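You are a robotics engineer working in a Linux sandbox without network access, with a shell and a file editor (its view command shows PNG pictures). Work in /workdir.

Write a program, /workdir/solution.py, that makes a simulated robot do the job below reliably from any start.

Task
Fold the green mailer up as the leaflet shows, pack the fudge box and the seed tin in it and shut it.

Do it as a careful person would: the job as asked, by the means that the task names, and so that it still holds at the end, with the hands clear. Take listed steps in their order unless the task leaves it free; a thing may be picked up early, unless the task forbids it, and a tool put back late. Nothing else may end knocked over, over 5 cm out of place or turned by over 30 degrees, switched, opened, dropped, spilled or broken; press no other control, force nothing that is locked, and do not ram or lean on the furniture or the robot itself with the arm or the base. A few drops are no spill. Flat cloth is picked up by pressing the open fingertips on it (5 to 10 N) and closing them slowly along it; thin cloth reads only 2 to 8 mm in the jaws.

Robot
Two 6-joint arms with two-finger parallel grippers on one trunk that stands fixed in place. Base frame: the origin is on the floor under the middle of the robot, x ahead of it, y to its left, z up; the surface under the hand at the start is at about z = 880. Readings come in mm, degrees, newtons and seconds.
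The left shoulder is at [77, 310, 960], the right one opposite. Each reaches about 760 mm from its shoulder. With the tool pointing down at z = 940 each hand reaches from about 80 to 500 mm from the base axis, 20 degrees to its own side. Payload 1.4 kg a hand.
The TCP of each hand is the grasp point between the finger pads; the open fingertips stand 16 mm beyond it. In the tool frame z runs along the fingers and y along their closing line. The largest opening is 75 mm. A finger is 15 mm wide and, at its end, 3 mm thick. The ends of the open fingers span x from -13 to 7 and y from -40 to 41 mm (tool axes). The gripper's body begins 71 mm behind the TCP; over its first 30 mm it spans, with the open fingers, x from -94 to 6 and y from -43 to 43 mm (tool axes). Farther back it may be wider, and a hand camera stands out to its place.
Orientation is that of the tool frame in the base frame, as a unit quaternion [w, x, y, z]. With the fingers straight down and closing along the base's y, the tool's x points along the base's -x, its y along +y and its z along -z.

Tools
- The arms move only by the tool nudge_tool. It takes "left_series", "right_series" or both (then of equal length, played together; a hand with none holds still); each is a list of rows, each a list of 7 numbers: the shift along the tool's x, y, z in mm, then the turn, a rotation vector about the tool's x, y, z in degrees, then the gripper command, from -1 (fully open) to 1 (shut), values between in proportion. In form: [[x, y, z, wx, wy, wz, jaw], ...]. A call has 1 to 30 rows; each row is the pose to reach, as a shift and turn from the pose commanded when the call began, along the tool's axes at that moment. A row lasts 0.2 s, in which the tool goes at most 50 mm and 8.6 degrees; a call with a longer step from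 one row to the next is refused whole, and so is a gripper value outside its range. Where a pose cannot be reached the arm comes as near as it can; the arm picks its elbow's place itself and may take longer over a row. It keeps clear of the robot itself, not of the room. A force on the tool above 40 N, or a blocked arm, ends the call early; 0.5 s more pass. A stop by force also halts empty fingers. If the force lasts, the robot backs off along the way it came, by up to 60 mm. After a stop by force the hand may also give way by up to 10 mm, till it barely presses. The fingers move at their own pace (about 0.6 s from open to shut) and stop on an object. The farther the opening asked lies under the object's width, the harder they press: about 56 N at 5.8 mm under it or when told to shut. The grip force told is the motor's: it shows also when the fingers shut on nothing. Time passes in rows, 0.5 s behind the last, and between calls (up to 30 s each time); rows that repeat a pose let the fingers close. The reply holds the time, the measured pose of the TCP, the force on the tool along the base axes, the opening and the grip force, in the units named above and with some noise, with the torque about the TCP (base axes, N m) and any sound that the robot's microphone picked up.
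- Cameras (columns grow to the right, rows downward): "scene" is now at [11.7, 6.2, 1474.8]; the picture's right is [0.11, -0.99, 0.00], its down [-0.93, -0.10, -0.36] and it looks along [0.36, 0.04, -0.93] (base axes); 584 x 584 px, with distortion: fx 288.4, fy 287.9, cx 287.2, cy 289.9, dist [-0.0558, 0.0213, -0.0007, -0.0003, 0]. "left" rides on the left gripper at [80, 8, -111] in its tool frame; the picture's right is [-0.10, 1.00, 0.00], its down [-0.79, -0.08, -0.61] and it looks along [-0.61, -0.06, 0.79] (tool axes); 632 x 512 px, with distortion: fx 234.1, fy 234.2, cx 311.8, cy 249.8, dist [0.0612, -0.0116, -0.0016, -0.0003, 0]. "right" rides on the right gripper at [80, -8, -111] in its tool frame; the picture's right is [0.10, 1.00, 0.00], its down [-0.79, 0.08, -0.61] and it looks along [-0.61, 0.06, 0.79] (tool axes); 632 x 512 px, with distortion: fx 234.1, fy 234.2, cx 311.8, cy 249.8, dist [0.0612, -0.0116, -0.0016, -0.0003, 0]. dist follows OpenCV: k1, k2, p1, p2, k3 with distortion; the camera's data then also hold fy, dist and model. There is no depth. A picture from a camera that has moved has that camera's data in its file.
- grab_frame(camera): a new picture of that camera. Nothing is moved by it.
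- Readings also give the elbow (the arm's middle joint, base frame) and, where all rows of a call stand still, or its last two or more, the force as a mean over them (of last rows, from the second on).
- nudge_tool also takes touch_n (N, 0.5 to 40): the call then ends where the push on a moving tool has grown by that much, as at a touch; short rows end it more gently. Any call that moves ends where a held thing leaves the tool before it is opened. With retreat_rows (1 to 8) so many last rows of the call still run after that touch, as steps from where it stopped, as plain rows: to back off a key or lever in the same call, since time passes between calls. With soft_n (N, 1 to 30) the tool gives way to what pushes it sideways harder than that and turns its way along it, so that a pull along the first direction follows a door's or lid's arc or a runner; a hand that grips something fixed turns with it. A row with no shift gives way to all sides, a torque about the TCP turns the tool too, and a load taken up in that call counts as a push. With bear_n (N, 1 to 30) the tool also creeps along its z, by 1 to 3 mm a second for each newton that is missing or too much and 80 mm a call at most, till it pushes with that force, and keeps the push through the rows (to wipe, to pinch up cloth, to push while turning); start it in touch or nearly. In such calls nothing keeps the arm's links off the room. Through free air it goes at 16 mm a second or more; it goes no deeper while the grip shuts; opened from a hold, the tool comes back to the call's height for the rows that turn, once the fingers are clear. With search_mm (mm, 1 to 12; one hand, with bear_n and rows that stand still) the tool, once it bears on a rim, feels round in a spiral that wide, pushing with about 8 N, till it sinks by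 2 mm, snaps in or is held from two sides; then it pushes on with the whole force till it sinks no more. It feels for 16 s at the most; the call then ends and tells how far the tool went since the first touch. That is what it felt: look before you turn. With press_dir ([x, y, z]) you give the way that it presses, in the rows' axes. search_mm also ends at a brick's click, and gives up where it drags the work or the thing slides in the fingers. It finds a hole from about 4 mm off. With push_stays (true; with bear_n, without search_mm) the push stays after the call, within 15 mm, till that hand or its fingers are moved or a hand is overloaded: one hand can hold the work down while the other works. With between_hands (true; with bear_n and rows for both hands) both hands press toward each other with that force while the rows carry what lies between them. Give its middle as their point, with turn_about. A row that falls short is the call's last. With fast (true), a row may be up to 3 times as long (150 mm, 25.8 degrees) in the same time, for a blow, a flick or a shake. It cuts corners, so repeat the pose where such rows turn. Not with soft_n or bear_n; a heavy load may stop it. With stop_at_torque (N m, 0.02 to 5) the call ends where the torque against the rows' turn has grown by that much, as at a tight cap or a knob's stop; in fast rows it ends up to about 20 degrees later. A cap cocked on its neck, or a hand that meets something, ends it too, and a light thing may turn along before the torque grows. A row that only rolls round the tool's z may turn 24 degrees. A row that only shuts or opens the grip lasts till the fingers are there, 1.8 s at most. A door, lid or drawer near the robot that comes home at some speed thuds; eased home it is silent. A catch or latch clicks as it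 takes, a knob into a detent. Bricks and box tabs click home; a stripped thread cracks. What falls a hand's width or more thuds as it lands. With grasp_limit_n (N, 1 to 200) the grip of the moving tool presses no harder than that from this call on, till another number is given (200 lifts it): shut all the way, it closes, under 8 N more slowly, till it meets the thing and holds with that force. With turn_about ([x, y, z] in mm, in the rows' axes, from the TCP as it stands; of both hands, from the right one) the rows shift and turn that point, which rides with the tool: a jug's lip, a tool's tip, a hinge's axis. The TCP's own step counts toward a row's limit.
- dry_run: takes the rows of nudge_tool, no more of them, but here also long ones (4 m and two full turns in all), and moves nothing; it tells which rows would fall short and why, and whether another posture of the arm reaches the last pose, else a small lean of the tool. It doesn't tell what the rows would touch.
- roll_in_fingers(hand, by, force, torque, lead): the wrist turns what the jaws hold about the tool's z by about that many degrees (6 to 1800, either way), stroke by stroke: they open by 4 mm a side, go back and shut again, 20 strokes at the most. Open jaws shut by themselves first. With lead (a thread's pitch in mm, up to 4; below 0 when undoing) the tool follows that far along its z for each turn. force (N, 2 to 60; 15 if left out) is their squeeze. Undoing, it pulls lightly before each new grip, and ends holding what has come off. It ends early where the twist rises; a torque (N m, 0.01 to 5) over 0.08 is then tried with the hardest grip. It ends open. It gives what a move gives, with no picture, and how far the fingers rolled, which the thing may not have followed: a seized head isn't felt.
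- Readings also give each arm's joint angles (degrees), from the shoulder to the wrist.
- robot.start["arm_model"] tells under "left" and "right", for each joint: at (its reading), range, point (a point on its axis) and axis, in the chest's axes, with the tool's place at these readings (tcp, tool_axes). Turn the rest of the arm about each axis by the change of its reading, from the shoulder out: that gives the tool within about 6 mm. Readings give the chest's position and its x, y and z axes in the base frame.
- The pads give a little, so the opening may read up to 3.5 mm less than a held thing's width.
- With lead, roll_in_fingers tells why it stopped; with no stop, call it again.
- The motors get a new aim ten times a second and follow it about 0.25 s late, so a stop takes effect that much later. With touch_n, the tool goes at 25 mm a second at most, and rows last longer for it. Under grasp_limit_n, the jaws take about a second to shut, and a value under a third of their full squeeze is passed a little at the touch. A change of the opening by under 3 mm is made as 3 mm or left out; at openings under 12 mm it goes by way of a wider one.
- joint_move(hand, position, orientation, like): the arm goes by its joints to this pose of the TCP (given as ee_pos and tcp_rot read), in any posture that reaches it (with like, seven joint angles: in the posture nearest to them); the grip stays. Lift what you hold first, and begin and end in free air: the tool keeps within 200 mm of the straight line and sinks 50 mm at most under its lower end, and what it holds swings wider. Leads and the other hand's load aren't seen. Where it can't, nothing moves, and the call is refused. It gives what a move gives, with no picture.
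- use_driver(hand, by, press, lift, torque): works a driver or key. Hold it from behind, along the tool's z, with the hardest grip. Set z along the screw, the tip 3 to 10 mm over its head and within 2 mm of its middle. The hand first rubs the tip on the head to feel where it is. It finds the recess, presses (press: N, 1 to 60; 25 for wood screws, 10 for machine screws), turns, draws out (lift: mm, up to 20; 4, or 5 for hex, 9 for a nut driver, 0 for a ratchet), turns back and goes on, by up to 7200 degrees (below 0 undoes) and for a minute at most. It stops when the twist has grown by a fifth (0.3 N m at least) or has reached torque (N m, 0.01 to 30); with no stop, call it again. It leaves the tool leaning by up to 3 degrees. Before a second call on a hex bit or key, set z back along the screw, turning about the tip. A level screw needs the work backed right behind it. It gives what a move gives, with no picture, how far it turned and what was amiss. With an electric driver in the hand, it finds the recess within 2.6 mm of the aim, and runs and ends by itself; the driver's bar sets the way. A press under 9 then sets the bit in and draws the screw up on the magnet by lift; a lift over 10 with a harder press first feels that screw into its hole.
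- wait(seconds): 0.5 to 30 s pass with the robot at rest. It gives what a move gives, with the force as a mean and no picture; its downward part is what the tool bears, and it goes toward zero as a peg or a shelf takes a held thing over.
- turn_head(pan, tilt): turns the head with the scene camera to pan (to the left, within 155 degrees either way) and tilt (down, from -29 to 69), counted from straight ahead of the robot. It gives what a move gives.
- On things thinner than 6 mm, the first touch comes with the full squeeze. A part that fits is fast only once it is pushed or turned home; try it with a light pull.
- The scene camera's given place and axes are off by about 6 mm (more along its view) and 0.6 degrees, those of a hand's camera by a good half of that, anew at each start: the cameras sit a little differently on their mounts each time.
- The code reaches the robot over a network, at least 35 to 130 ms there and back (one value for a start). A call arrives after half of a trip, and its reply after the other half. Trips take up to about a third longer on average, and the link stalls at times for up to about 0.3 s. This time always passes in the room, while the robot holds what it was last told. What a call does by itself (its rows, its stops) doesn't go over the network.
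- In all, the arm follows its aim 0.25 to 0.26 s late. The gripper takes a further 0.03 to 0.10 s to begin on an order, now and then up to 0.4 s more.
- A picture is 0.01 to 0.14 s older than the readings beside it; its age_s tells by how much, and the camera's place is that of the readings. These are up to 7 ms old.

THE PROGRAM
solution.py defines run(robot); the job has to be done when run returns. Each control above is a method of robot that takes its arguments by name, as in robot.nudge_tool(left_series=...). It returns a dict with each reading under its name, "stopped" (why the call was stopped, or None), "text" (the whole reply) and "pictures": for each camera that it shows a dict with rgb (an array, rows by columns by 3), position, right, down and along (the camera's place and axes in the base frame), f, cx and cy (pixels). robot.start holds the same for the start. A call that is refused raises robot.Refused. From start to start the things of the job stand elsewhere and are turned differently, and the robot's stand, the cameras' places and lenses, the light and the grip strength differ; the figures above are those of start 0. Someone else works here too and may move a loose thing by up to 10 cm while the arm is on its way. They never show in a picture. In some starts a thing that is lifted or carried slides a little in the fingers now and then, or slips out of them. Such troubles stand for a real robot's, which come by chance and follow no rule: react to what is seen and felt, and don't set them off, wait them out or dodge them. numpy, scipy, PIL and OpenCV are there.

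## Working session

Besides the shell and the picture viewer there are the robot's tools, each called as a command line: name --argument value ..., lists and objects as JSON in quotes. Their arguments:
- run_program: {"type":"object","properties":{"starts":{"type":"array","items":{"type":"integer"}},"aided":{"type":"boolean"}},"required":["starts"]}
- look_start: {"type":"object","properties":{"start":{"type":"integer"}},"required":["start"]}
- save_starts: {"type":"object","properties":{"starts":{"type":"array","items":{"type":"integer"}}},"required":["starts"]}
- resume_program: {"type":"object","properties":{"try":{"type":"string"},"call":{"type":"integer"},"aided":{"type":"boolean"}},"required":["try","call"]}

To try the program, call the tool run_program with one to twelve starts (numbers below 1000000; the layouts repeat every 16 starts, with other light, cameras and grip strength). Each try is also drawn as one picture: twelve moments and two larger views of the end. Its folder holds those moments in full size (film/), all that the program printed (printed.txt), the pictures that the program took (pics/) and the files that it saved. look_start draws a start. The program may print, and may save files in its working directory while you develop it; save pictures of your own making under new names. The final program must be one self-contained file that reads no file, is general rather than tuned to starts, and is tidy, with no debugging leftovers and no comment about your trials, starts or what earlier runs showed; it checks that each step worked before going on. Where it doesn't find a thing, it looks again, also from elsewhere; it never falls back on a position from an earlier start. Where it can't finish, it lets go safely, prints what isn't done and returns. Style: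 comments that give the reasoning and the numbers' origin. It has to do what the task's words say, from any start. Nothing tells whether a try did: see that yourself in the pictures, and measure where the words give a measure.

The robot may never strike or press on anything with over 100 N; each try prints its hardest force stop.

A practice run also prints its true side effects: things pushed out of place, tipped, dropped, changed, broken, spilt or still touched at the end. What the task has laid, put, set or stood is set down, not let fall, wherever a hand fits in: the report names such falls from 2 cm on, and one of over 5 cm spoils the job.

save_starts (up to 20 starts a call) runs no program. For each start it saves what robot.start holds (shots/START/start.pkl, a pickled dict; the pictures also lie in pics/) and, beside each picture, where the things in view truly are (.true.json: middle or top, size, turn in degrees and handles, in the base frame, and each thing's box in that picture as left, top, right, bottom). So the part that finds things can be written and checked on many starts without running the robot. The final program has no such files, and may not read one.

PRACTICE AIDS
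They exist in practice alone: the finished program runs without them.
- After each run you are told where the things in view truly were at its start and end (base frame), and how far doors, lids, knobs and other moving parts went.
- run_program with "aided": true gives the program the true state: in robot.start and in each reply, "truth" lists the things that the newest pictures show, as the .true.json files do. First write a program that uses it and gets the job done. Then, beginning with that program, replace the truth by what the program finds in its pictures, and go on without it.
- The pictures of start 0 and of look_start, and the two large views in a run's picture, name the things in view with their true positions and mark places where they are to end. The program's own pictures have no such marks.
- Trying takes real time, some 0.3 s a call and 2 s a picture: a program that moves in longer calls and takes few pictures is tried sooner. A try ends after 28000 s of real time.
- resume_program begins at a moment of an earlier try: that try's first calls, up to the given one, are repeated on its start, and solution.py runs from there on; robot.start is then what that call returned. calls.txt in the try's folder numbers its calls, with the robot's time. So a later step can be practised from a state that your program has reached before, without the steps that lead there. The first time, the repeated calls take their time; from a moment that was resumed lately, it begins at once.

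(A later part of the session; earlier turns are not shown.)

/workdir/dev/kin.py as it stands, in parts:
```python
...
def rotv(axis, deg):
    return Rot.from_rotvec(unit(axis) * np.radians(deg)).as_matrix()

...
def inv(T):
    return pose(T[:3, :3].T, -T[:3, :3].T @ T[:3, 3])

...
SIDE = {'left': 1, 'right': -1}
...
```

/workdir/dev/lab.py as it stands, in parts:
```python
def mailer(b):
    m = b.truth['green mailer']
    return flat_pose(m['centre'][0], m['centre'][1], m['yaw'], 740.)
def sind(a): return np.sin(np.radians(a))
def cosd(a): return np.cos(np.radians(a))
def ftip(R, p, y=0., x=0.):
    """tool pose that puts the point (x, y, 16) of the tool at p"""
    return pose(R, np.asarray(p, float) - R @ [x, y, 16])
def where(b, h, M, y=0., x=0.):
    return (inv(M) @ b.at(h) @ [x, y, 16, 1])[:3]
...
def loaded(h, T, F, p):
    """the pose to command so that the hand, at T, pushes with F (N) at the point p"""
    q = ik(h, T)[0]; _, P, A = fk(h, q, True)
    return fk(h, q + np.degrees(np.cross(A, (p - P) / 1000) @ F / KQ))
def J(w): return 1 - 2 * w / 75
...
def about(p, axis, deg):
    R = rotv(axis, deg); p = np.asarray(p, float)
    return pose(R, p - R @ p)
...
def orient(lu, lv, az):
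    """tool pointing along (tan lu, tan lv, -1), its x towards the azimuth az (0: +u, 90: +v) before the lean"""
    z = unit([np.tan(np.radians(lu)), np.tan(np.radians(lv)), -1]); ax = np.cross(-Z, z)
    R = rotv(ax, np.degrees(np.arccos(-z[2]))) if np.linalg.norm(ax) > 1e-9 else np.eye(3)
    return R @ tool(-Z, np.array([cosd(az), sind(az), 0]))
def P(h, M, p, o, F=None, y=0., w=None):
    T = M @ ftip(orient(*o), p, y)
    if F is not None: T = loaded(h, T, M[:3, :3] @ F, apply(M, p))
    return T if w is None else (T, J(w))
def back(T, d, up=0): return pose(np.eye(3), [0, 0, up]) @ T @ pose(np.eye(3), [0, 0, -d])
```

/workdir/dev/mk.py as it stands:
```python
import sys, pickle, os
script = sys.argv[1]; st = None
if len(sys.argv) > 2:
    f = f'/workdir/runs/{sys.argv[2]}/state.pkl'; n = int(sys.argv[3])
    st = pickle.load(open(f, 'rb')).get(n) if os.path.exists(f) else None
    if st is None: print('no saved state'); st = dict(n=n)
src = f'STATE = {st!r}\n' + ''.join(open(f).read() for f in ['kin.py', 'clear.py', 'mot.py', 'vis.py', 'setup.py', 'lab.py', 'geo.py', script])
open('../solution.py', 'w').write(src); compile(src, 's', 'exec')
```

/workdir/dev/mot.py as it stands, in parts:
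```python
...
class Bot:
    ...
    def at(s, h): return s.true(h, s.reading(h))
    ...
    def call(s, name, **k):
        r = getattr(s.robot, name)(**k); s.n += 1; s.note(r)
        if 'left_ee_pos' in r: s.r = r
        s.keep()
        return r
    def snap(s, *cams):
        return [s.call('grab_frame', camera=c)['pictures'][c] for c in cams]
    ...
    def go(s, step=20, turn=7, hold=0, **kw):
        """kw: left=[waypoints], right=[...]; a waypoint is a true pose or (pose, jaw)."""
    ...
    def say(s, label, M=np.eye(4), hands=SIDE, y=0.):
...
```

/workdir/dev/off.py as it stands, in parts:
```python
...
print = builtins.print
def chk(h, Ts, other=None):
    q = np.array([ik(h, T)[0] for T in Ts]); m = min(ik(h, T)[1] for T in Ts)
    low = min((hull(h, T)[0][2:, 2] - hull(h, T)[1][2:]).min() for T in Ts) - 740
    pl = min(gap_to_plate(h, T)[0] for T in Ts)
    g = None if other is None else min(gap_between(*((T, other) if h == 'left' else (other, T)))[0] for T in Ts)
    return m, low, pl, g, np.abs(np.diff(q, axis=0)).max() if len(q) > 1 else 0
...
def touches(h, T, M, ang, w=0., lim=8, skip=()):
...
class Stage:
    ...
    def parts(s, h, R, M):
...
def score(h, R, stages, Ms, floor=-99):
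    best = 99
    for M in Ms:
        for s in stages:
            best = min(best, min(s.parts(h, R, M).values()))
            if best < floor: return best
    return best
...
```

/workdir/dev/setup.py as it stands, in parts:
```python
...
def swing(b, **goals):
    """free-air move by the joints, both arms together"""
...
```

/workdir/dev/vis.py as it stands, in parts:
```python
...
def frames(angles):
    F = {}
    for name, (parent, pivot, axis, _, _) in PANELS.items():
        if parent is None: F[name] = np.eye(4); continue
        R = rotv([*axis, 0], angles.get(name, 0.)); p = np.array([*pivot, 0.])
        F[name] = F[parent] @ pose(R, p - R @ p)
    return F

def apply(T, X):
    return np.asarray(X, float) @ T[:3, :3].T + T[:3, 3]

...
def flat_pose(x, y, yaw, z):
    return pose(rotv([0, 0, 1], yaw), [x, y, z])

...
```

```bash
cd /workdir/runs; cat $(ls -d 0* | tail -1)/log.txt
```

```text
[197 266.7] pinched r:[ 55.7 -68.7  27.8] d[-0.7  0.7  0.2] F[ 4 -2  1] w2.0 M[347, 111, 742] -90.0 0 BW=75.7 FW=84.2 LBE=78.0 LFE=-1.5 LLW=49.2 RBE=-0.6 RFE=-0.7
[198 268.7] moved l:[-190.  -101.1   32.2] d[-0.1  1.1 -0.2] F[-1  3 -2] w0.0 r:[ 57.1 -72.4  26.8] d[-2.1  0.4 -4.4] F[ 3 -3  9] w2.0 M[395, 110, 742] -91.0 0 BW=72.3 FW=85.0 LBE=77.9 LFE=-1.4 RBE=-0.6 RFE=-0.7 RIW=0.5
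[199 271.9] front ear l:[-70.9 -43.   29.8] d[ 2.5 -1.4  2.8] F[-2  4 -2] w0.0 M[396, 109, 742] -92.0 0 BW=72.2 FW=85.0 LBE=77.9 LFE=156.7 LLW=49.1 RBE=-0.6 RFE=-0.7
[200 275.2] released l:[-266.4  -20.7    6.2] d[ 1.4  0.7 -0.2] F[ 2 -3  2] w0.0 M[396, 109, 741] -92.0 0 BW=72.2 FW=85.0 LBE=77.9 LFE=78.9 RBE=-0.6 RFE=-0.7 RIW=0.5
[201 275.9] rolled r:[ 63.  -64.6  34.9] d[-5.6 -1.2 -0.5] F[-6  3  2] w2.0 M[398, 100, 753] -92.0 4 BW=72.2 FW=84.4 LFE=78.9 RBE=-0.6 RFE=-0.7 RIW=0.5 ROW=1.9 RWT=2.2
[202 276.9] in l:[-227.   -21.4    4. ] d[1.  1.4 2. ] F[-3  1 -3] w0.0 M[398, 100, 753] -92.0 4 BW=72.2 FW=84.3 LBE=77.9 LFE=78.9 RBE=-0.6 RFE=-0.7 RIW=0.5 ROW=1.9 RWT=2.3
[203 277.8] unrolled l:[-222.   -20.4   17.8] d[3.2 0.4 3.1] F[-4  2 -2] w0.0 r:[ 60.2 -67.   26.8] d[-6.9 -3.5 -6.1] F[ 7 -2  9] w2.0 M[399, 100, 742] -92.0 0 BW=72.2 FW=85.3 LBE=77.9 LFE=78.9 LIW=4.6 LOW=8.7 LWT=5.2 RBE=-0.6 RFE=-0.7 RIW=0.5 ROW=0.7 RWT=1.2
[204 278.8] side (25, 40) l:[-198.5  -20.1   67.6] d[3.6 0.2 5.3] F[-4  3 -4] w0.0 M[399, 100, 742] -92.0 0 BW=72.2 FW=85.3 LBE=77.9 LFE=78.9 LIW=8.6 LLW=49.1 LOW=27.6 LWT=9.5 RBE=-0.6 RFE=-0.7 ROW=0.7 RWT=1.2
[205 279.9] side (55, 70) l:[-150.5  -19.7  104.4] d[ 2.  -0.5  2.9] F[-3  3 -2] w0.0 M[399, 100, 742] -92.0 0 BW=72.2 FW=85.3 LBE=77.9 LFE=85.0 LIW=7.0 LLW=49.1 LOW=59.5 LWT=7.9 RBE=-0.6 RFE=-0.7 ROW=0.7 RWT=1.2
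[206 280.9] side (85, 98) l:[-96.1 -20.8 112. ] d[0.9 0.2 2.1] F[-2  4 -1] w0.0 M[399, 100, 742] -92.0 0 BW=70.7 FW=85.3 LBE=89.1 LFE=89.4 LIW=6.3 LLW=49.1 LOW=88.6 LWT=7.1 RBE=-0.6 RFE=-0.7 ROW=0.7 RWT=1.2
[208 282.2] roll (90, 110) l:[-110.3  -21.3   87.8] d[1.9 0.6 2.2] F[-1 -1  2] w60.4 M[399, 100, 742] -92.0 0 BW=70.7 FW=85.3 LBE=91.2 LFE=90.0 LIW=8.4 LLW=49.1 LOW=90.4 LWT=9.5 RBE=-0.6 RFE=-0.7 ROW=0.7 RWT=1.2
[209 283.8] roll (73, 100) l:[-94.8 -21.   78.4] d[ 0.6 -0.1 -0.2] F[-4  2  0] w63.2 M[399, 100, 742] -92.0 0 BW=70.7 FW=85.3 LBE=94.0 LFE=90.6 LIW=14.0 LLW=49.1 LOW=90.4 LWT=27.8 RBE=-0.6 RFE=-0.7 ROW=0.7 RWT=1.2
[210 284.8] roll (60, 76) l:[-85.  -20.8  59.5] d[-3.  -0.2 -2.5] F[-3  4  4] w60.4 M[399, 100, 741] -92.0 0 BW=70.7 FW=85.3 LBE=95.4 LFE=91.5 LIW=48.3 LLW=49.1 LOW=90.5 LWT=35.3 RBE=-0.6 RFE=-0.7 ROW=0.7 RWT=1.2
   gaps arm/plate/joint [38. 95. 49.]
   >> ['stopped in row 2 (left hand): the held thing left the tool; the commanded pose is now the measured one']
[211 286.9] roll (63, 45) l:[-76.8 -20.8  48.7] d[0. 0. 0.] F[-4 -1  6] w52.2 M[399, 100, 742] -92.0 0 BW=71.4 FW=85.2 LBE=91.5 LFE=90.7 LIW=92.6 LLW=49.1 LOW=90.4 LWT=13.4 RBE=-0.6 RFE=-0.7 ROW=0.7 RWT=1.2
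   gaps arm/plate/joint [29. 95. 50.]
   >> ['stops so far: 1, the hardest at 52 N', 'stopped in row 3 (left hand): the force on the tool passed its limit at 52 N (the readings are from after the stop); the commanded pose is now the measured one']
[212 288.2] roll (80, 26) l:[-77.3 -21.3  49.6] d[0. 0. 0.] F[-11  -1  23] w40.3 M[398, 96, 742] -92.0 0 BW=71.9 FW=85.5 LBE=89.6 LFE=89.6 LIW=102.8 LLW=49.1 LOW=89.9 LWT=8.7 RBE=-0.6 RFE=-0.7 ROW=0.6 RWT=1.2
   gaps arm/plate/joint [18. 95. 51.]
   >> ['left hand out of reach, approached as far as the arm can: row 4 (row 4: the arm would meet the other arm; short by 7.0 mm and 5.0 degrees)', 'stops so far: 2, the hardest at 55 N', 'stopped in row 4 (left hand): the force on the tool passed its limit at 55 N (the readings are from after the stop); the commanded pose is now the measured one']
[214 289.5] closed l:[-78.5 -20.9  52.5] d[0. 0. 0.] F[-8 -4 22] w34.3 M[398, 95, 742] -92.0 0 BW=72.5 FW=85.5 LBE=89.6 LFE=89.6 LIW=105.0 LLW=49.1 LOW=89.9 LWT=8.7 RBE=-0.6 RFE=-0.7 ROW=0.6 RWT=1.2
   gaps arm/plate/joint [18. 95. 53.]
   >> ['left hand out of reach, approached as far as the arm can: row 2 (row 2: the arm would meet the other arm; short by 6.0 mm and 3.0 degrees)', 'stops so far: 3, the hardest at 55 N', 'stopped in row 3 (left hand): the force on the tool passed its limit at 53 N (the readings are from after the stop); the commanded pose is now the measured one']
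[215 290.6] squeezed l:[-79.  -20.8  53.7] d[0. 0. 0.] F[-6  1 21] w31.3 M[398, 95, 741] -92.0 0 BW=73.0 FW=85.5 LBE=89.6 LFE=89.6 LIW=106.6 LLW=49.1 LOW=89.9 LWT=9.1 RBE=-0.6 RFE=-0.7 ROW=0.6 RWT=1.2
   gaps arm/plate/joint [13. 95. 52.]
   >> ['left hand out of reach, approached as far as the arm can: row 2 (row 2: the arm would meet the other arm; short by 10.0 mm and 4.0 degrees)', 'stops so far: 3, the hardest at 55 N']
[217 291.8] off l:[-76.1 -22.5  44.9] d[0. 0. 0.] F[-6 -2 28] w40.6 M[398, 95, 741] -92.0 0 BW=73.7 FW=85.4 LBE=92.2 LFE=99.8 LIW=101.2 LLW=49.1 LOW=91.0 LWT=15.6 RBE=-0.6 RFE=-0.7 ROW=0.6 RWT=1.2
```

```bash
cd /workdir/dev; cat >> off.py <<'EOF'
def chain(h, stages, Ms, lus, lvs, azs, cost=0.03, maxstep=45):
    """best orientation per stage, with limited turns between stages"""
    G = [(a, b, c) for a in lus for b in lvs for c in azs]; Rs = np.array([orient(*g) for g in G])
    S = [np.array([score(h, R, [s], Ms, -5) for R in Rs]) for s in stages]
    keep = [np.nonzero(x > -5)[0] for x in S]; val = np.minimum(S[0][keep[0]], 30); trav = np.zeros(len(val)); back = []
    for i in range(1, len(stages)):
        A, B = Rs[keep[i - 1]], Rs[keep[i]]; ang = np.degrees(np.arccos(np.clip((np.einsum('aij,bij->ab', A, B) - 1) / 2, -1, 1)))
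        v = np.minimum(val[:, None], S[i][keep[i]][None]); t = trav[:, None] + ang; tot = np.where(ang <= maxstep, v - cost * t, -999)
        k = tot.argmax(0); r = np.arange(len(k)); val = np.where(tot[k, r] > -900, v[k, r], -999); trav = t[k, r]; back.append(k)
    j = (val - cost * trav).argmax(); path = [j]
    for k in back[::-1]: path.append(k[path[-1]])
    for i, j in enumerate(path[::-1]): print(i, G[keep[i][j]], int(S[i][keep[i][j]]), min(stages[i].parts(h, Rs[keep[i][j]], Ms[0]).items(), key=lambda kv: kv[1])[0])
MS = [flat_pose(385, 100, -90, 740), flat_pose(385, 150, -90, 740)]
EOF
cat > p6.py <<'EOF'
exec(open('off.py').read())
H = ftip(orient(-20,6,0), [72,-68,28])
def ear(th, bw=85, r=48, zz=30):
    ang={'front':84,'back':bw,'wing L':20,'back ear L':max(th,0)}
    k='back ear L'; F=frames({**ang,k:th})[k]; n=-F[:3,2]
    return Stage(apply(F,[-105-r,(66.5+zz),-7]),ang,(k,) if th>=0 else (),other=H,cond=(lambda R: 60*(-R[:,2]@n)+ (15 if th>130 else 35)))
for bw in (80,92):
    chain('left',[ear(t,bw) for t in (-15,15,45,75,105,135)],MS,range(20,71,10),range(-10,51,10),range(-180,1,15),maxstep=30)
EOF
python3 p6.py
```

```text
0 (20, -10, -75) 20 finger
1 (30, 0, -60) 22 rack
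2 (40, 10, -45) 30 rack
3 (40, 10, -45) 21 rack
4 (50, 30, -30) 21 rack
5 (50, 30, -30) 20 rack
0 (40, -10, -165) 22 finger
1 (50, 10, -135) 29 rack
2 (50, 30, -105) 25 rack
3 (40, 50, -75) 24 rack
4 (20, 50, -90) 23 rack
5 (20, 50, -105) 22 rack
```

```bash
cd /workdir/dev; cat >> p6.py <<'EOF'
for az in (-60,-75,-90):
  for sched in ([(40,-5),(45,5),(50,25),(45,45),(35,48),(30,48)], [(45,0),(50,10),(55,30),(50,40),(45,45),(45,45)]):
    print(az, sched, [[(int(score('left',orient(*o,az),[ear(t,bw)],MS))) for t,o in zip((-15,15,45,75,105,135),sched)] for bw in (78,92)])
EOF
sed -i 's/^for bw in (80,92):/for bw in ():/' p6.py; python3 p6.py
```

```text
-60 [(40, -5), (45, 5), (50, 25), (45, 45), (35, 48), (30, 48)] [[18, 32, 37, 37, 26, 29], [21, 31, 31, 30, 14, 5]]
-60 [(45, 0), (50, 10), (55, 30), (50, 40), (45, 45), (45, 45)] [[15, 32, 37, 40, 31, 10], [20, 31, 31, 30, 18, -3]]
-75 [(40, -5), (45, 5), (50, 25), (45, 45), (35, 48), (30, 48)] [[18, 33, 37, 35, 34, 28], [21, 32, 31, 26, 11, 7]]
-75 [(45, 0), (50, 10), (55, 30), (50, 40), (45, 45), (45, 45)] [[15, 32, 37, 38, 27, 12], [20, 32, 31, 29, 5, -10]]
-90 [(40, -5), (45, 5), (50, 25), (45, 45), (35, 48), (30, 48)] [[18, 33, 37, 33, 33, 25], [21, 32, 30, 13, 14, 3]]
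-90 [(45, 0), (50, 10), (55, 30), (50, 40), (45, 45), (45, 45)] [[15, 32, 36, 29, 28, 12], [20, 32, 30, 19, 5, -9]]
```

```bash
cd /workdir/dev; cat >> lab.py <<'EOF'
OTHER = {'left': 'right', 'right': 'left'}
class Side:
    """poses of one hand at the box M, written with a = distance outward on that hand's own side"""
    def __init__(s, h, M): s.h, s.M = h, M
    def __call__(s, p, o, F=None, y=0., w=None):
        R = orient(*o) if isinstance(o, tuple) else o
        T = ftip(R, [-p[0], p[1], p[2]], y); flip = np.diag([-SIDE[s.h], 1., 1])
        if s.h == 'right': T = np.diag([-1., 1, 1, 1]) @ T @ np.diag([1., -1, 1, 1])
        T = s.M @ T
        if F is not None: T = loaded(s.h, T, s.M[:3, :3] @ flip @ F, apply(s.M, flip @ p))
        return T if w is None else (T, J(w))
EOF
cat > steps.py <<'EOF'

PINCH = (20, 6, 180)
def pinch(b, h, M, other={}):
    H = Side(h, M)
    swing(b, **{h: (H([92, -73, 85], PINCH), J(40))}, **other)
    b.go(**{h: [H([72, -68, 28], PINCH), H([72, -68, 28], PINCH, w=0)]}, step=25, hold=2); b.say('pinched', M, [h])
def ear_pose(H, sg, th, r=47, off=7, F=0.):
    d = np.array([cosd(th), -sg * sind(th), 0]); n = np.array([sind(th), sg * cosd(th), 0]); k = (-15, 15, 45, 75, 105, 135)
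    o = (50, 10, -105) if sg < 0 else (np.interp(th, k, (40, 45, 50, 45, 33, 24)), np.interp(th, k, (-5, 5, 25, 45, 47, 47)), -60)
    return H(np.array([105, sg * 68.5, 31]) + r * d + off * n, o, -F * n)
def ears(b, h, M, holds=(3, 3)):
    H = Side(h, M); E = lambda *a, **k: ear_pose(H, *a, **k)
    for sg, hold in zip((1, -1), holds):
        swing(b, **{h: (E(sg, -18, 95), 1)})
        b.go(**{h: [E(sg, -18)] + [E(sg, t, F=1) for t in range(0, 141, 20)]}, step=30, turn=8); b.say('ear', M, [h])
        b.call('wait', seconds=hold)
        b.go(**{h: [E(sg, t) for t in (120, 100, 80, 60)] + [H([190, sg * 15, 45], (50, 20, -80))]}, step=30, turn=8); b.say('released', M, [h])
def side(b, h, M):
    H = Side(h, M); o = OTHER[h]; K = Side(o, M)
    def one(c, lam, F=(0, 0), w=0.): return H([c[0], -15, c[1]], rotv(V, -lam) @ orient(0, 12, -90), [F[0], 0, F[1]], w=w)
    def jaws(I, O, F):
        I, O = np.array(I, float), np.array(O, float)
        return one((I + O) / 2, np.degrees(np.arctan2(I[1] - O[1], O[0] - I[0])), F, np.linalg.norm(I - O))
    A = b.at(o); A[2, 3] += 1
    b.go(**{h: [one((270, 35), 55), one((265, 6), 55)], o: [M @ about([108 * SIDE[h], 0, 0], V, 7 * SIDE[h]) @ inv(M) @ A]}, step=30); b.say('rolled', M)
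    b.go(**{h: [one((226, 6), 55)]})
    arc = lambda t, r=112: (108.4 + r * cosd(t) + 4 * sind(t), 1.5 + r * sind(t) - 4 * cosd(t))
    b.go(**{o: [loaded(o, A, [0, 0, -8], A[:3, 3])], h: [one(arc(t), 55 - max(t - 60, 0) / 4, (-sind(t), cosd(t))) for t in (12, 25, 40, 55, 70, 85, 98)]}, step=30); b.say('side up', M, [h])
    for I, O, F in (((73, 100), (118, 56), (-1.5, -1)), ((60, 76), (111, 43), (0, -2)), ((60, 60), (111, 33), (0, -2)), ((63, 45), (110, 25), (0, -2)), ((80, 26), (110, 19), (0, -1))):
        stop = b.go(**{h: [jaws(I, O, F)]}, step=12); b.say(f'roll {I}', M, [h])
        if b.ang.get(h + ' inner wall', 0) - b.ang.get(h + ' wall top', 0) > 50: b.snap(h); return
    b.snap(h)
    b.go(**{h: [one((105, 20), 0, w=11)]}, step=8, hold=1); b.say('closed', M, [h])
    b.go(**{h: [one((105, 20), 0, w=0)]}, hold=2); b.say('squeezed', M, [h]); b.snap(h)
    b.go(**{h: [one((100, 20), 0, w=40), one((100, 90), 0, w=40)]}, hold=1); b.say('off', M, [h]); b.snap(h)
EOF
sed -i "s/'geo.py', script/'geo.py', 'steps.py', script/" mk.py
cat > e22.py <<'EOF'

def run(robot):
    b = Bot(robot); M = mailer(b); L = lambda *a, **k: P('left', M, *a, **k); R = lambda *a, **k: P('right', M, *a, **k)
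    def lid(a, l, u=-100, off=-7, F=0): return L(apply(frames({'back': a, 'lid': l})['lid'], [u, 205, off]), (55, 15, -45), F * np.array([0, -sind(a + l), cosd(a + l)]))
    b.call('wait', seconds=12); b.say('held', M, [])
    b.go(left=[lid(a, 5) for a in (120, 100, 80, 60)] + [lid(60, 5, -190)], step=20); b.say('back', M, ['left'])
    b.go(right=[back(b.at('right'), 0, 100)], step=40)
    pinch(b, 'right', M)
    M = flat_pose(390, 115, -90, 740.); K = Side('right', M)
    b.go(right=[K([72, -68, 28], PINCH), K([72, -68, 28], PINCH, [0, 0, -6])], step=12); b.say('moved', M, ['right']); M = mailer(b)
    ears(b, 'left', M, (4, 1)); side(b, 'left', mailer(b))
EOF
python3 mk.py e22.py 025_start0 175
```

```text
(no output)
```

resume_program --try "025_start0" --call 175 --aided true

```text
start 0: the program ran to its end; ended at 285 s after 22 calls; force stops 0; side effects: gift box front is still touched; gift box left side is still touched; gift box left inner is still touched; picture: runs/028_start0/film.png
truly, at the start (base frame, mm): green mailer middle [352.0, 92.0, 741.0], turned -76.0 degrees; fudge box middle [465.0, -228.0, 759.0], turned 94.0 degrees; green mailer inside top [356.0, 93.0, 743.0], turned -76.0 degrees; seed tin middle [565.0, -226.0, 758.0], turned 87.0 degrees; coffee bean beaker middle [390.0, -600.0, 920.0], turned 90.0 degrees; sponge middle [535.0, -505.0, 896.0]; green mailer left inner wall middle [299.0, 298.0, 741.0], turned to 0.0 degrees (shut 90.0, open 0.0); green mailer left wall top middle [308.0, 263.0, 741.0], turned to 0.0 degrees (shut 90.0, open 0.0); green mailer left outer wall middle [317.0, 229.0, 741.0], turned to 0.0 degrees (shut 90.0, open 0.0); green mailer left back ear middle [413.0, 247.0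, 741.0], turned to 0.0 degrees (shut 90.0, open 0.0); green mailer left front ear middle [224.0, 198.0, 741.0], turned to -0.0 degrees (shut 90.0, open 0.0); green mailer left lid wing middle [513.0, 259.0, 741.0], turned to 0.0 degrees (shut 90.0, open 0.0); gift board middle [515.0, -227.0, 744.0], turned 91.0 degrees
truly, at the end (base frame, mm): green mailer middle [391.0, 104.0, 741.0], turned -94.0 degrees; fudge box middle [465.0, -228.0, 759.0], turned 94.0 degrees; green mailer inside top [395.0, 103.0, 743.0], turned -94.0 degrees; seed tin middle [565.0, -226.0, 758.0], turned 87.0 degrees; green mailer left wall top middle [398.0, 209.0, 810.0], turned to 23.4 degrees (shut 90.0, open 0.0); green mailer left inner wall middle [396.0, 178.0, 799.0], turned to 89.5 degrees (shut 90.0, open 0.0); green mailer left front ear middle [357.0, 203.0, 775.0], turned to 105.6 degrees (shut 90.0, open 0.0); green mailer left outer wall middle [398.0, 211.0, 774.0], turned to 91.4 degrees (shut 90.0, open 0.0); green mailer right front ear middle [313.0, -27.0, 773.0], turned to -0.7 degrees (shut 90.0, open 0.0); green mailer left back ear middle [444.0, 203.0, 780.0], turned to 94.0 degrees (shut 90.0, open 0.0); green mailer front wall middle [322.0, 108.0, 774.0], turned to 85.0 degrees (shut 90.0, open 0.0); green mailer right outer wall middle [382.0, -37.0, 742.0], turned to 0.7 degrees (shut 90.0, open 0.0); green mailer right wall top middle [379.0, -73.0, 742.0], turned to 1.2 degrees (shut 90.0, open 0.0); green mailer back wall middle [466.0, 99.0, 773.0], turned to 73.7 degrees (shut 90.0, open 0.0); green mailer left lid wing middle [494.0, 217.0, 870.0], turned to 19.1 degrees (shut 90.0, open 0.0); green mailer right inner wall middle [377.0, -108.0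, 744.0], turned to 0.5 degrees (shut 90.0, open 0.0)
truly, parts that move: green mailer left inner wall turns from 90 (shut) to 0 (open) degrees: 0 at the start, -0.1 to 89.5 on the way, 89.5 at the end; green mailer left wall top turns from 90 (shut) to 0 (open) degrees: 0 at the start, -0.1 to 45.9 on the way, 23.4 at the end; green mailer left outer wall turns from 90 (shut) to 0 (open) degrees: 0 at the start, -0.2 to 91.4 on the way, 91.4 at the end; green mailer left back ear turns from 90 (shut) to 0 (open) degrees: 0 at the start, -6.1 to 134.4 on the way, 94 at the end; green mailer left front ear turns from 90 (shut) to 0 (open) degrees: -0 at the start, -0.8 to 143.5 on the way, 105.6 at the end; green mailer left lid wing turns from 90 (shut) to 0 (open) degrees: 0 at the start, 0 to 23.9 on the way, 19.1 at the end; green mailer right wall top turns from 90 (shut) to 0 (open) degrees: -0.1 at the start, -0.1 to 2.7 on the way, 1.2 at the end; green mailer right inner wall turns from 90 (shut) to 0 (open) degrees: 0.5 at the start, 0.5 to 0.5 on the way, 0.5 at the end
```

```bash
cd /workdir/runs; cat $(ls -d 0* | tail -1)/log.txt | sed -E 's/ [A-Z]+=-?[01]\.[0-9]//g'
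```

```text
[176 245.4] held M[349, 114, 742] -89.0 0 LBE=-6.1 LLW=19.5 L=10.9 RBE=-6.1
[177 249.4] back l:[-188.5  136.6  120.2] d[-1.5 -0.2 -0.3] F[ 3 -6  2] w0.0 M[349, 114, 742] -89.0 0 FW=83.2 LLW=19.3
[180 255.6] pinched r:[ 72.6 -68.5  27.7] d[-0.6  0.5  0.3] F[ 2 -1  0] w2.0 M[351, 110, 742] -91.0 0 BW=78.6 FW=84.9 LLW=19.2
[181 257.2] moved r:[ 74.4 -71.   27. ] d[ 4.5 -2.5 -4.9] F[-4  0  9] w2.0 M[388, 112, 742] -92.0 0 BW=76.3 FW=85.1 LLW=19.2
   gaps arm/plate/joint [259. 250.   1.]
[183 261.6] ear l:[-71.7  32.7  29.9] d[-0.6  2.2  3.2] F[-1 -2 -1] w0.0 M[387, 112, 742] -91.0 0 BW=75.4 FW=85.0 LBE=134.0 LLW=19.2
[185 268.6] released l:[-189.3   15.    43.7] d[-0.7  0.   1.3] F[ 2 -4  2] w0.0 M[388, 112, 742] -92.0 0 FW=84.9 LBE=77.1 LLW=19.2
[187 272.3] ear l:[-73.5 -33.9  28.7] d[ 1.4 -1.6  3.1] F[ 1 -1  0] w0.0 M[390, 110, 742] -93.0 0 BW=75.2 FW=84.8 LBE=77.0 LFE=143.4
[189 275.9] released l:[-190.   -15.9   43.8] d[-0.   0.9  1.2] F[ 4 -3  2] w0.0 M[390, 110, 742] -93.0 0 FW=84.8 LBE=77.0 LFE=77.6 LLW=19.2
[190 277.3] rolled l:[-264.5  -15.6    4.8] d[-0.5  0.6  1.2] F[ 3 -4  2] w0.0 r:[ 75.6 -65.3  33.7] d[ 1.9 -1.2 -1.9] F[ 1 -1  2] w2.0 M[392, 108, 754] -93.0 5 BW=75.2 FW=84.4 LBE=77.0 LFE=77.6 RWT=2.7
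[192 280.3] side up l:[-95.8 -15.8 111.9] d[0.5 0.2 2.2] F[-3  4 -1] w0.0 M[391, 104, 742] -94.0 0 FW=85.2 LBE=90.3 LFE=89.7 LIW=6.4 LLW=19.1 LOW=90.1 LWT=7.2
[193 281.5] roll (73, 100) l:[-91.8 -16.1  81.5] d[-2.3 -0.  -3.2] F[-1  1  4] w63.4 M[391, 104, 741] -94.0 0 FW=85.2 LBE=93.5 LFE=90.0 LIW=14.5 LLW=19.1 LOW=90.4 LWT=29.0
[194 283.0] roll (60, 76) l:[-83.1 -16.4  60.4] d[-4.8  0.4 -3.5] F[-1  2  2] w60.5 M[391, 104, 741] -94.0 0 BW=73.3 FW=85.2 LBE=96.7 LFE=90.0 LIW=35.5 LLW=19.1 LOW=90.4 LWT=45.9
[195 284.0] roll (60, 60) l:[-82.1 -16.2  49. ] d[-5.7 -0.  -4.7] F[-1 -3  5] w57.6 M[391, 104, 741] -94.0 0 BW=73.4 FW=85.2 LBE=94.6 LFE=92.0 LIW=66.3 LLW=19.1 LOW=90.5 LWT=34.8
[196 284.8] roll (63, 45) l:[-80.8 -16.2  42.1] d[-7.7 -0.1 -8.9] F[-6  1 15] w51.3 M[391, 104, 741] -94.0 0 BW=73.6 FW=85.0 LBE=94.1 LFE=105.6 LIW=88.6 LLW=19.1 LOW=91.4 LWT=23.9
```

```bash
cd /workdir/dev; cat > p7.py <<'EOF'
exec(open('off.py').read())
for v0,z0 in ((25,25),(20,20),(30,30)):
  for lv in (20,25,30,35,40):
    out=[]
    for M in MS[:1]:
      H=Side('left',M); T=H([110,v0,z0],(0,lv,-90))
      ang={'front':83,'back':76,'wing L':22,'back ear L':77,'front ear L':77}
      out.append(touches('left',T,M,ang,45,12,skip=[('finger','back ear L'),('finger','front ear L')]))
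      T2=M@about([0,66.5,1.5],U,15)@inv(M)@H([105,v0,z0],(0,lv,-90)); ang.update({'back':91,'back ear L':90,'front ear L':90})
      out.append(touches('left',T2,M,ang,3,12,skip=[('finger','back ear L'),('finger','front ear L')])); out.append(np.round(chk('left',[T,T2])[:3]))
    print(v0,z0,lv,out)
EOF
python3 p7.py
```

```text
25 25 20 [{'rack/wing L': -5}, {'finger/base': 8, 'finger/outer L': 8, 'rack/wing L': -1}, array([ 35.,  34., 102.])]
25 25 25 [{'rack/wing L': 6}, {'finger/base': 8, 'rack/front ear L': 11, 'finger/outer L': 8, 'rack/wing L': 8}, array([ 30.,  33., 105.])]
25 25 30 [{}, {'finger/base': 7, 'rack/front ear L': 6, 'finger/outer L': 7}, array([ 26.,  27., 102.])]
25 25 35 [{}, {'finger/base': 7, 'rack/front ear L': 1, 'finger/outer L': 7}, array([21., 13., 81.])]
25 25 40 [{}, {'finger/base': 7, 'rack/front': 8, 'rack/front ear L': -5, 'finger/outer L': 7, 'camera/table': -1}, array([18., -1., 59.])]
20 20 20 [{'rack/wing L': -1}, {'finger/base': 2, 'rack/front ear L': 10, 'finger/outer L': 2, 'rack/wing L': 2}, array([ 34.,  28., 102.])]
20 20 25 [{'rack/wing L': 9}, {'finger/base': 2, 'rack/front ear L': 5, 'finger/outer L': 2, 'rack/wing L': 12}, array([ 29.,  27., 104.])]
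20 20 30 [{}, {'finger/base': 1, 'rack/front ear L': 0, 'finger/outer L': 1}, array([25., 21., 96.])]
20 20 35 [{}, {'finger/base': 1, 'rack/front': 10, 'rack/front ear L': -5, 'finger/outer L': 1, 'camera/table': 6}, array([21.,  7., 75.])]
20 20 40 [{}, {'finger/base': 1, 'rack/front': 3, 'rack/front ear L': -11, 'finger/outer L': 1, 'camera/table': -7}, array([17., -7., 53.])]
30 30 20 [{'rack/lid': 12, 'rack/wing L': -8}, {'rack/lid': 11, 'rack/wing L': -5}, array([ 36.,  40., 103.])]
30 30 25 [{'rack/wing L': 2}, {'rack/wing L': 5}, array([ 31.,  39., 105.])]
30 30 30 [{}, {'rack/front ear L': 12}, array([ 26.,  33., 107.])]
30 30 35 [{}, {'rack/front ear L': 7}, array([22., 19., 87.])]
30 30 40 [{}, {'rack/front ear L': 1, 'camera/table': 4}, array([19.,  5., 65.])]
```

```bash
cd /workdir; ls; ls dev; wc -l dev/*.py | tail -60
```

```text
dev
pics
runs
shots
solution.py
start0
v
camlib.py
clear.py
e1.py
e10.py
e11.py
e12.py
e13.py
e14.py
e15.py
e16.py
e17.py
e18.py
e19.py
e2.py
e20.py
e21.py
e22.py
e3.py
e4.py
e5.py
e6.py
e7.py
e8.py
e9.py
fing.py
fit0.pkl
fit0.py
fit1.py
fviews.pkl
geo.py
kin.py
lab.py
mk.py
mont.py
mot.py
off.py
p1.py
p2.py
p3.py
p4.py
p5.py
p6.py
p7.py
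plan_views.py
probe1.py
probe2.py
setup.py
steps.py
stiff.py
t1.py
t2.py
t3.py
tips.py
vis.py
   26 dev/camlib.py
   19 dev/clear.py
   27 dev/e1.py
   20 dev/e10.py
   21 dev/e11.py
   13 dev/e12.py
   29 dev/e13.py
   15 dev/e14.py
   22 dev/e15.py
   20 dev/e16.py
   13 dev/e17.py
   11 dev/e18.py
   10 dev/e19.py
   26 dev/e2.py
   17 dev/e20.py
   36 dev/e21.py
   11 dev/e22.py
   20 dev/e3.py
   26 dev/e4.py
   19 dev/e5.py
   17 dev/e6.py
   16 dev/e7.py
   16 dev/e8.py
   25 dev/e9.py
   28 dev/fing.py
   67 dev/fit0.py
   36 dev/fit1.py
   43 dev/geo.py
   66 dev/kin.py
   50 dev/lab.py
    8 dev/mk.py
   12 dev/mont.py
  107 dev/mot.py
   83 dev/off.py
    9 dev/p1.py
   18 dev/p2.py
    8 dev/p3.py
    4 dev/p4.py
    7 dev/p5.py
   11 dev/p6.py
   11 dev/p7.py
   44 dev/plan_views.py
   33 dev/probe1.py
   46 dev/probe2.py
   53 dev/setup.py
   35 dev/steps.py
   17 dev/stiff.py
   12 dev/t1.py
   19 dev/t2.py
   17 dev/t3.py
   22 dev/tips.py
  181 dev/vis.py
 1522 total
```

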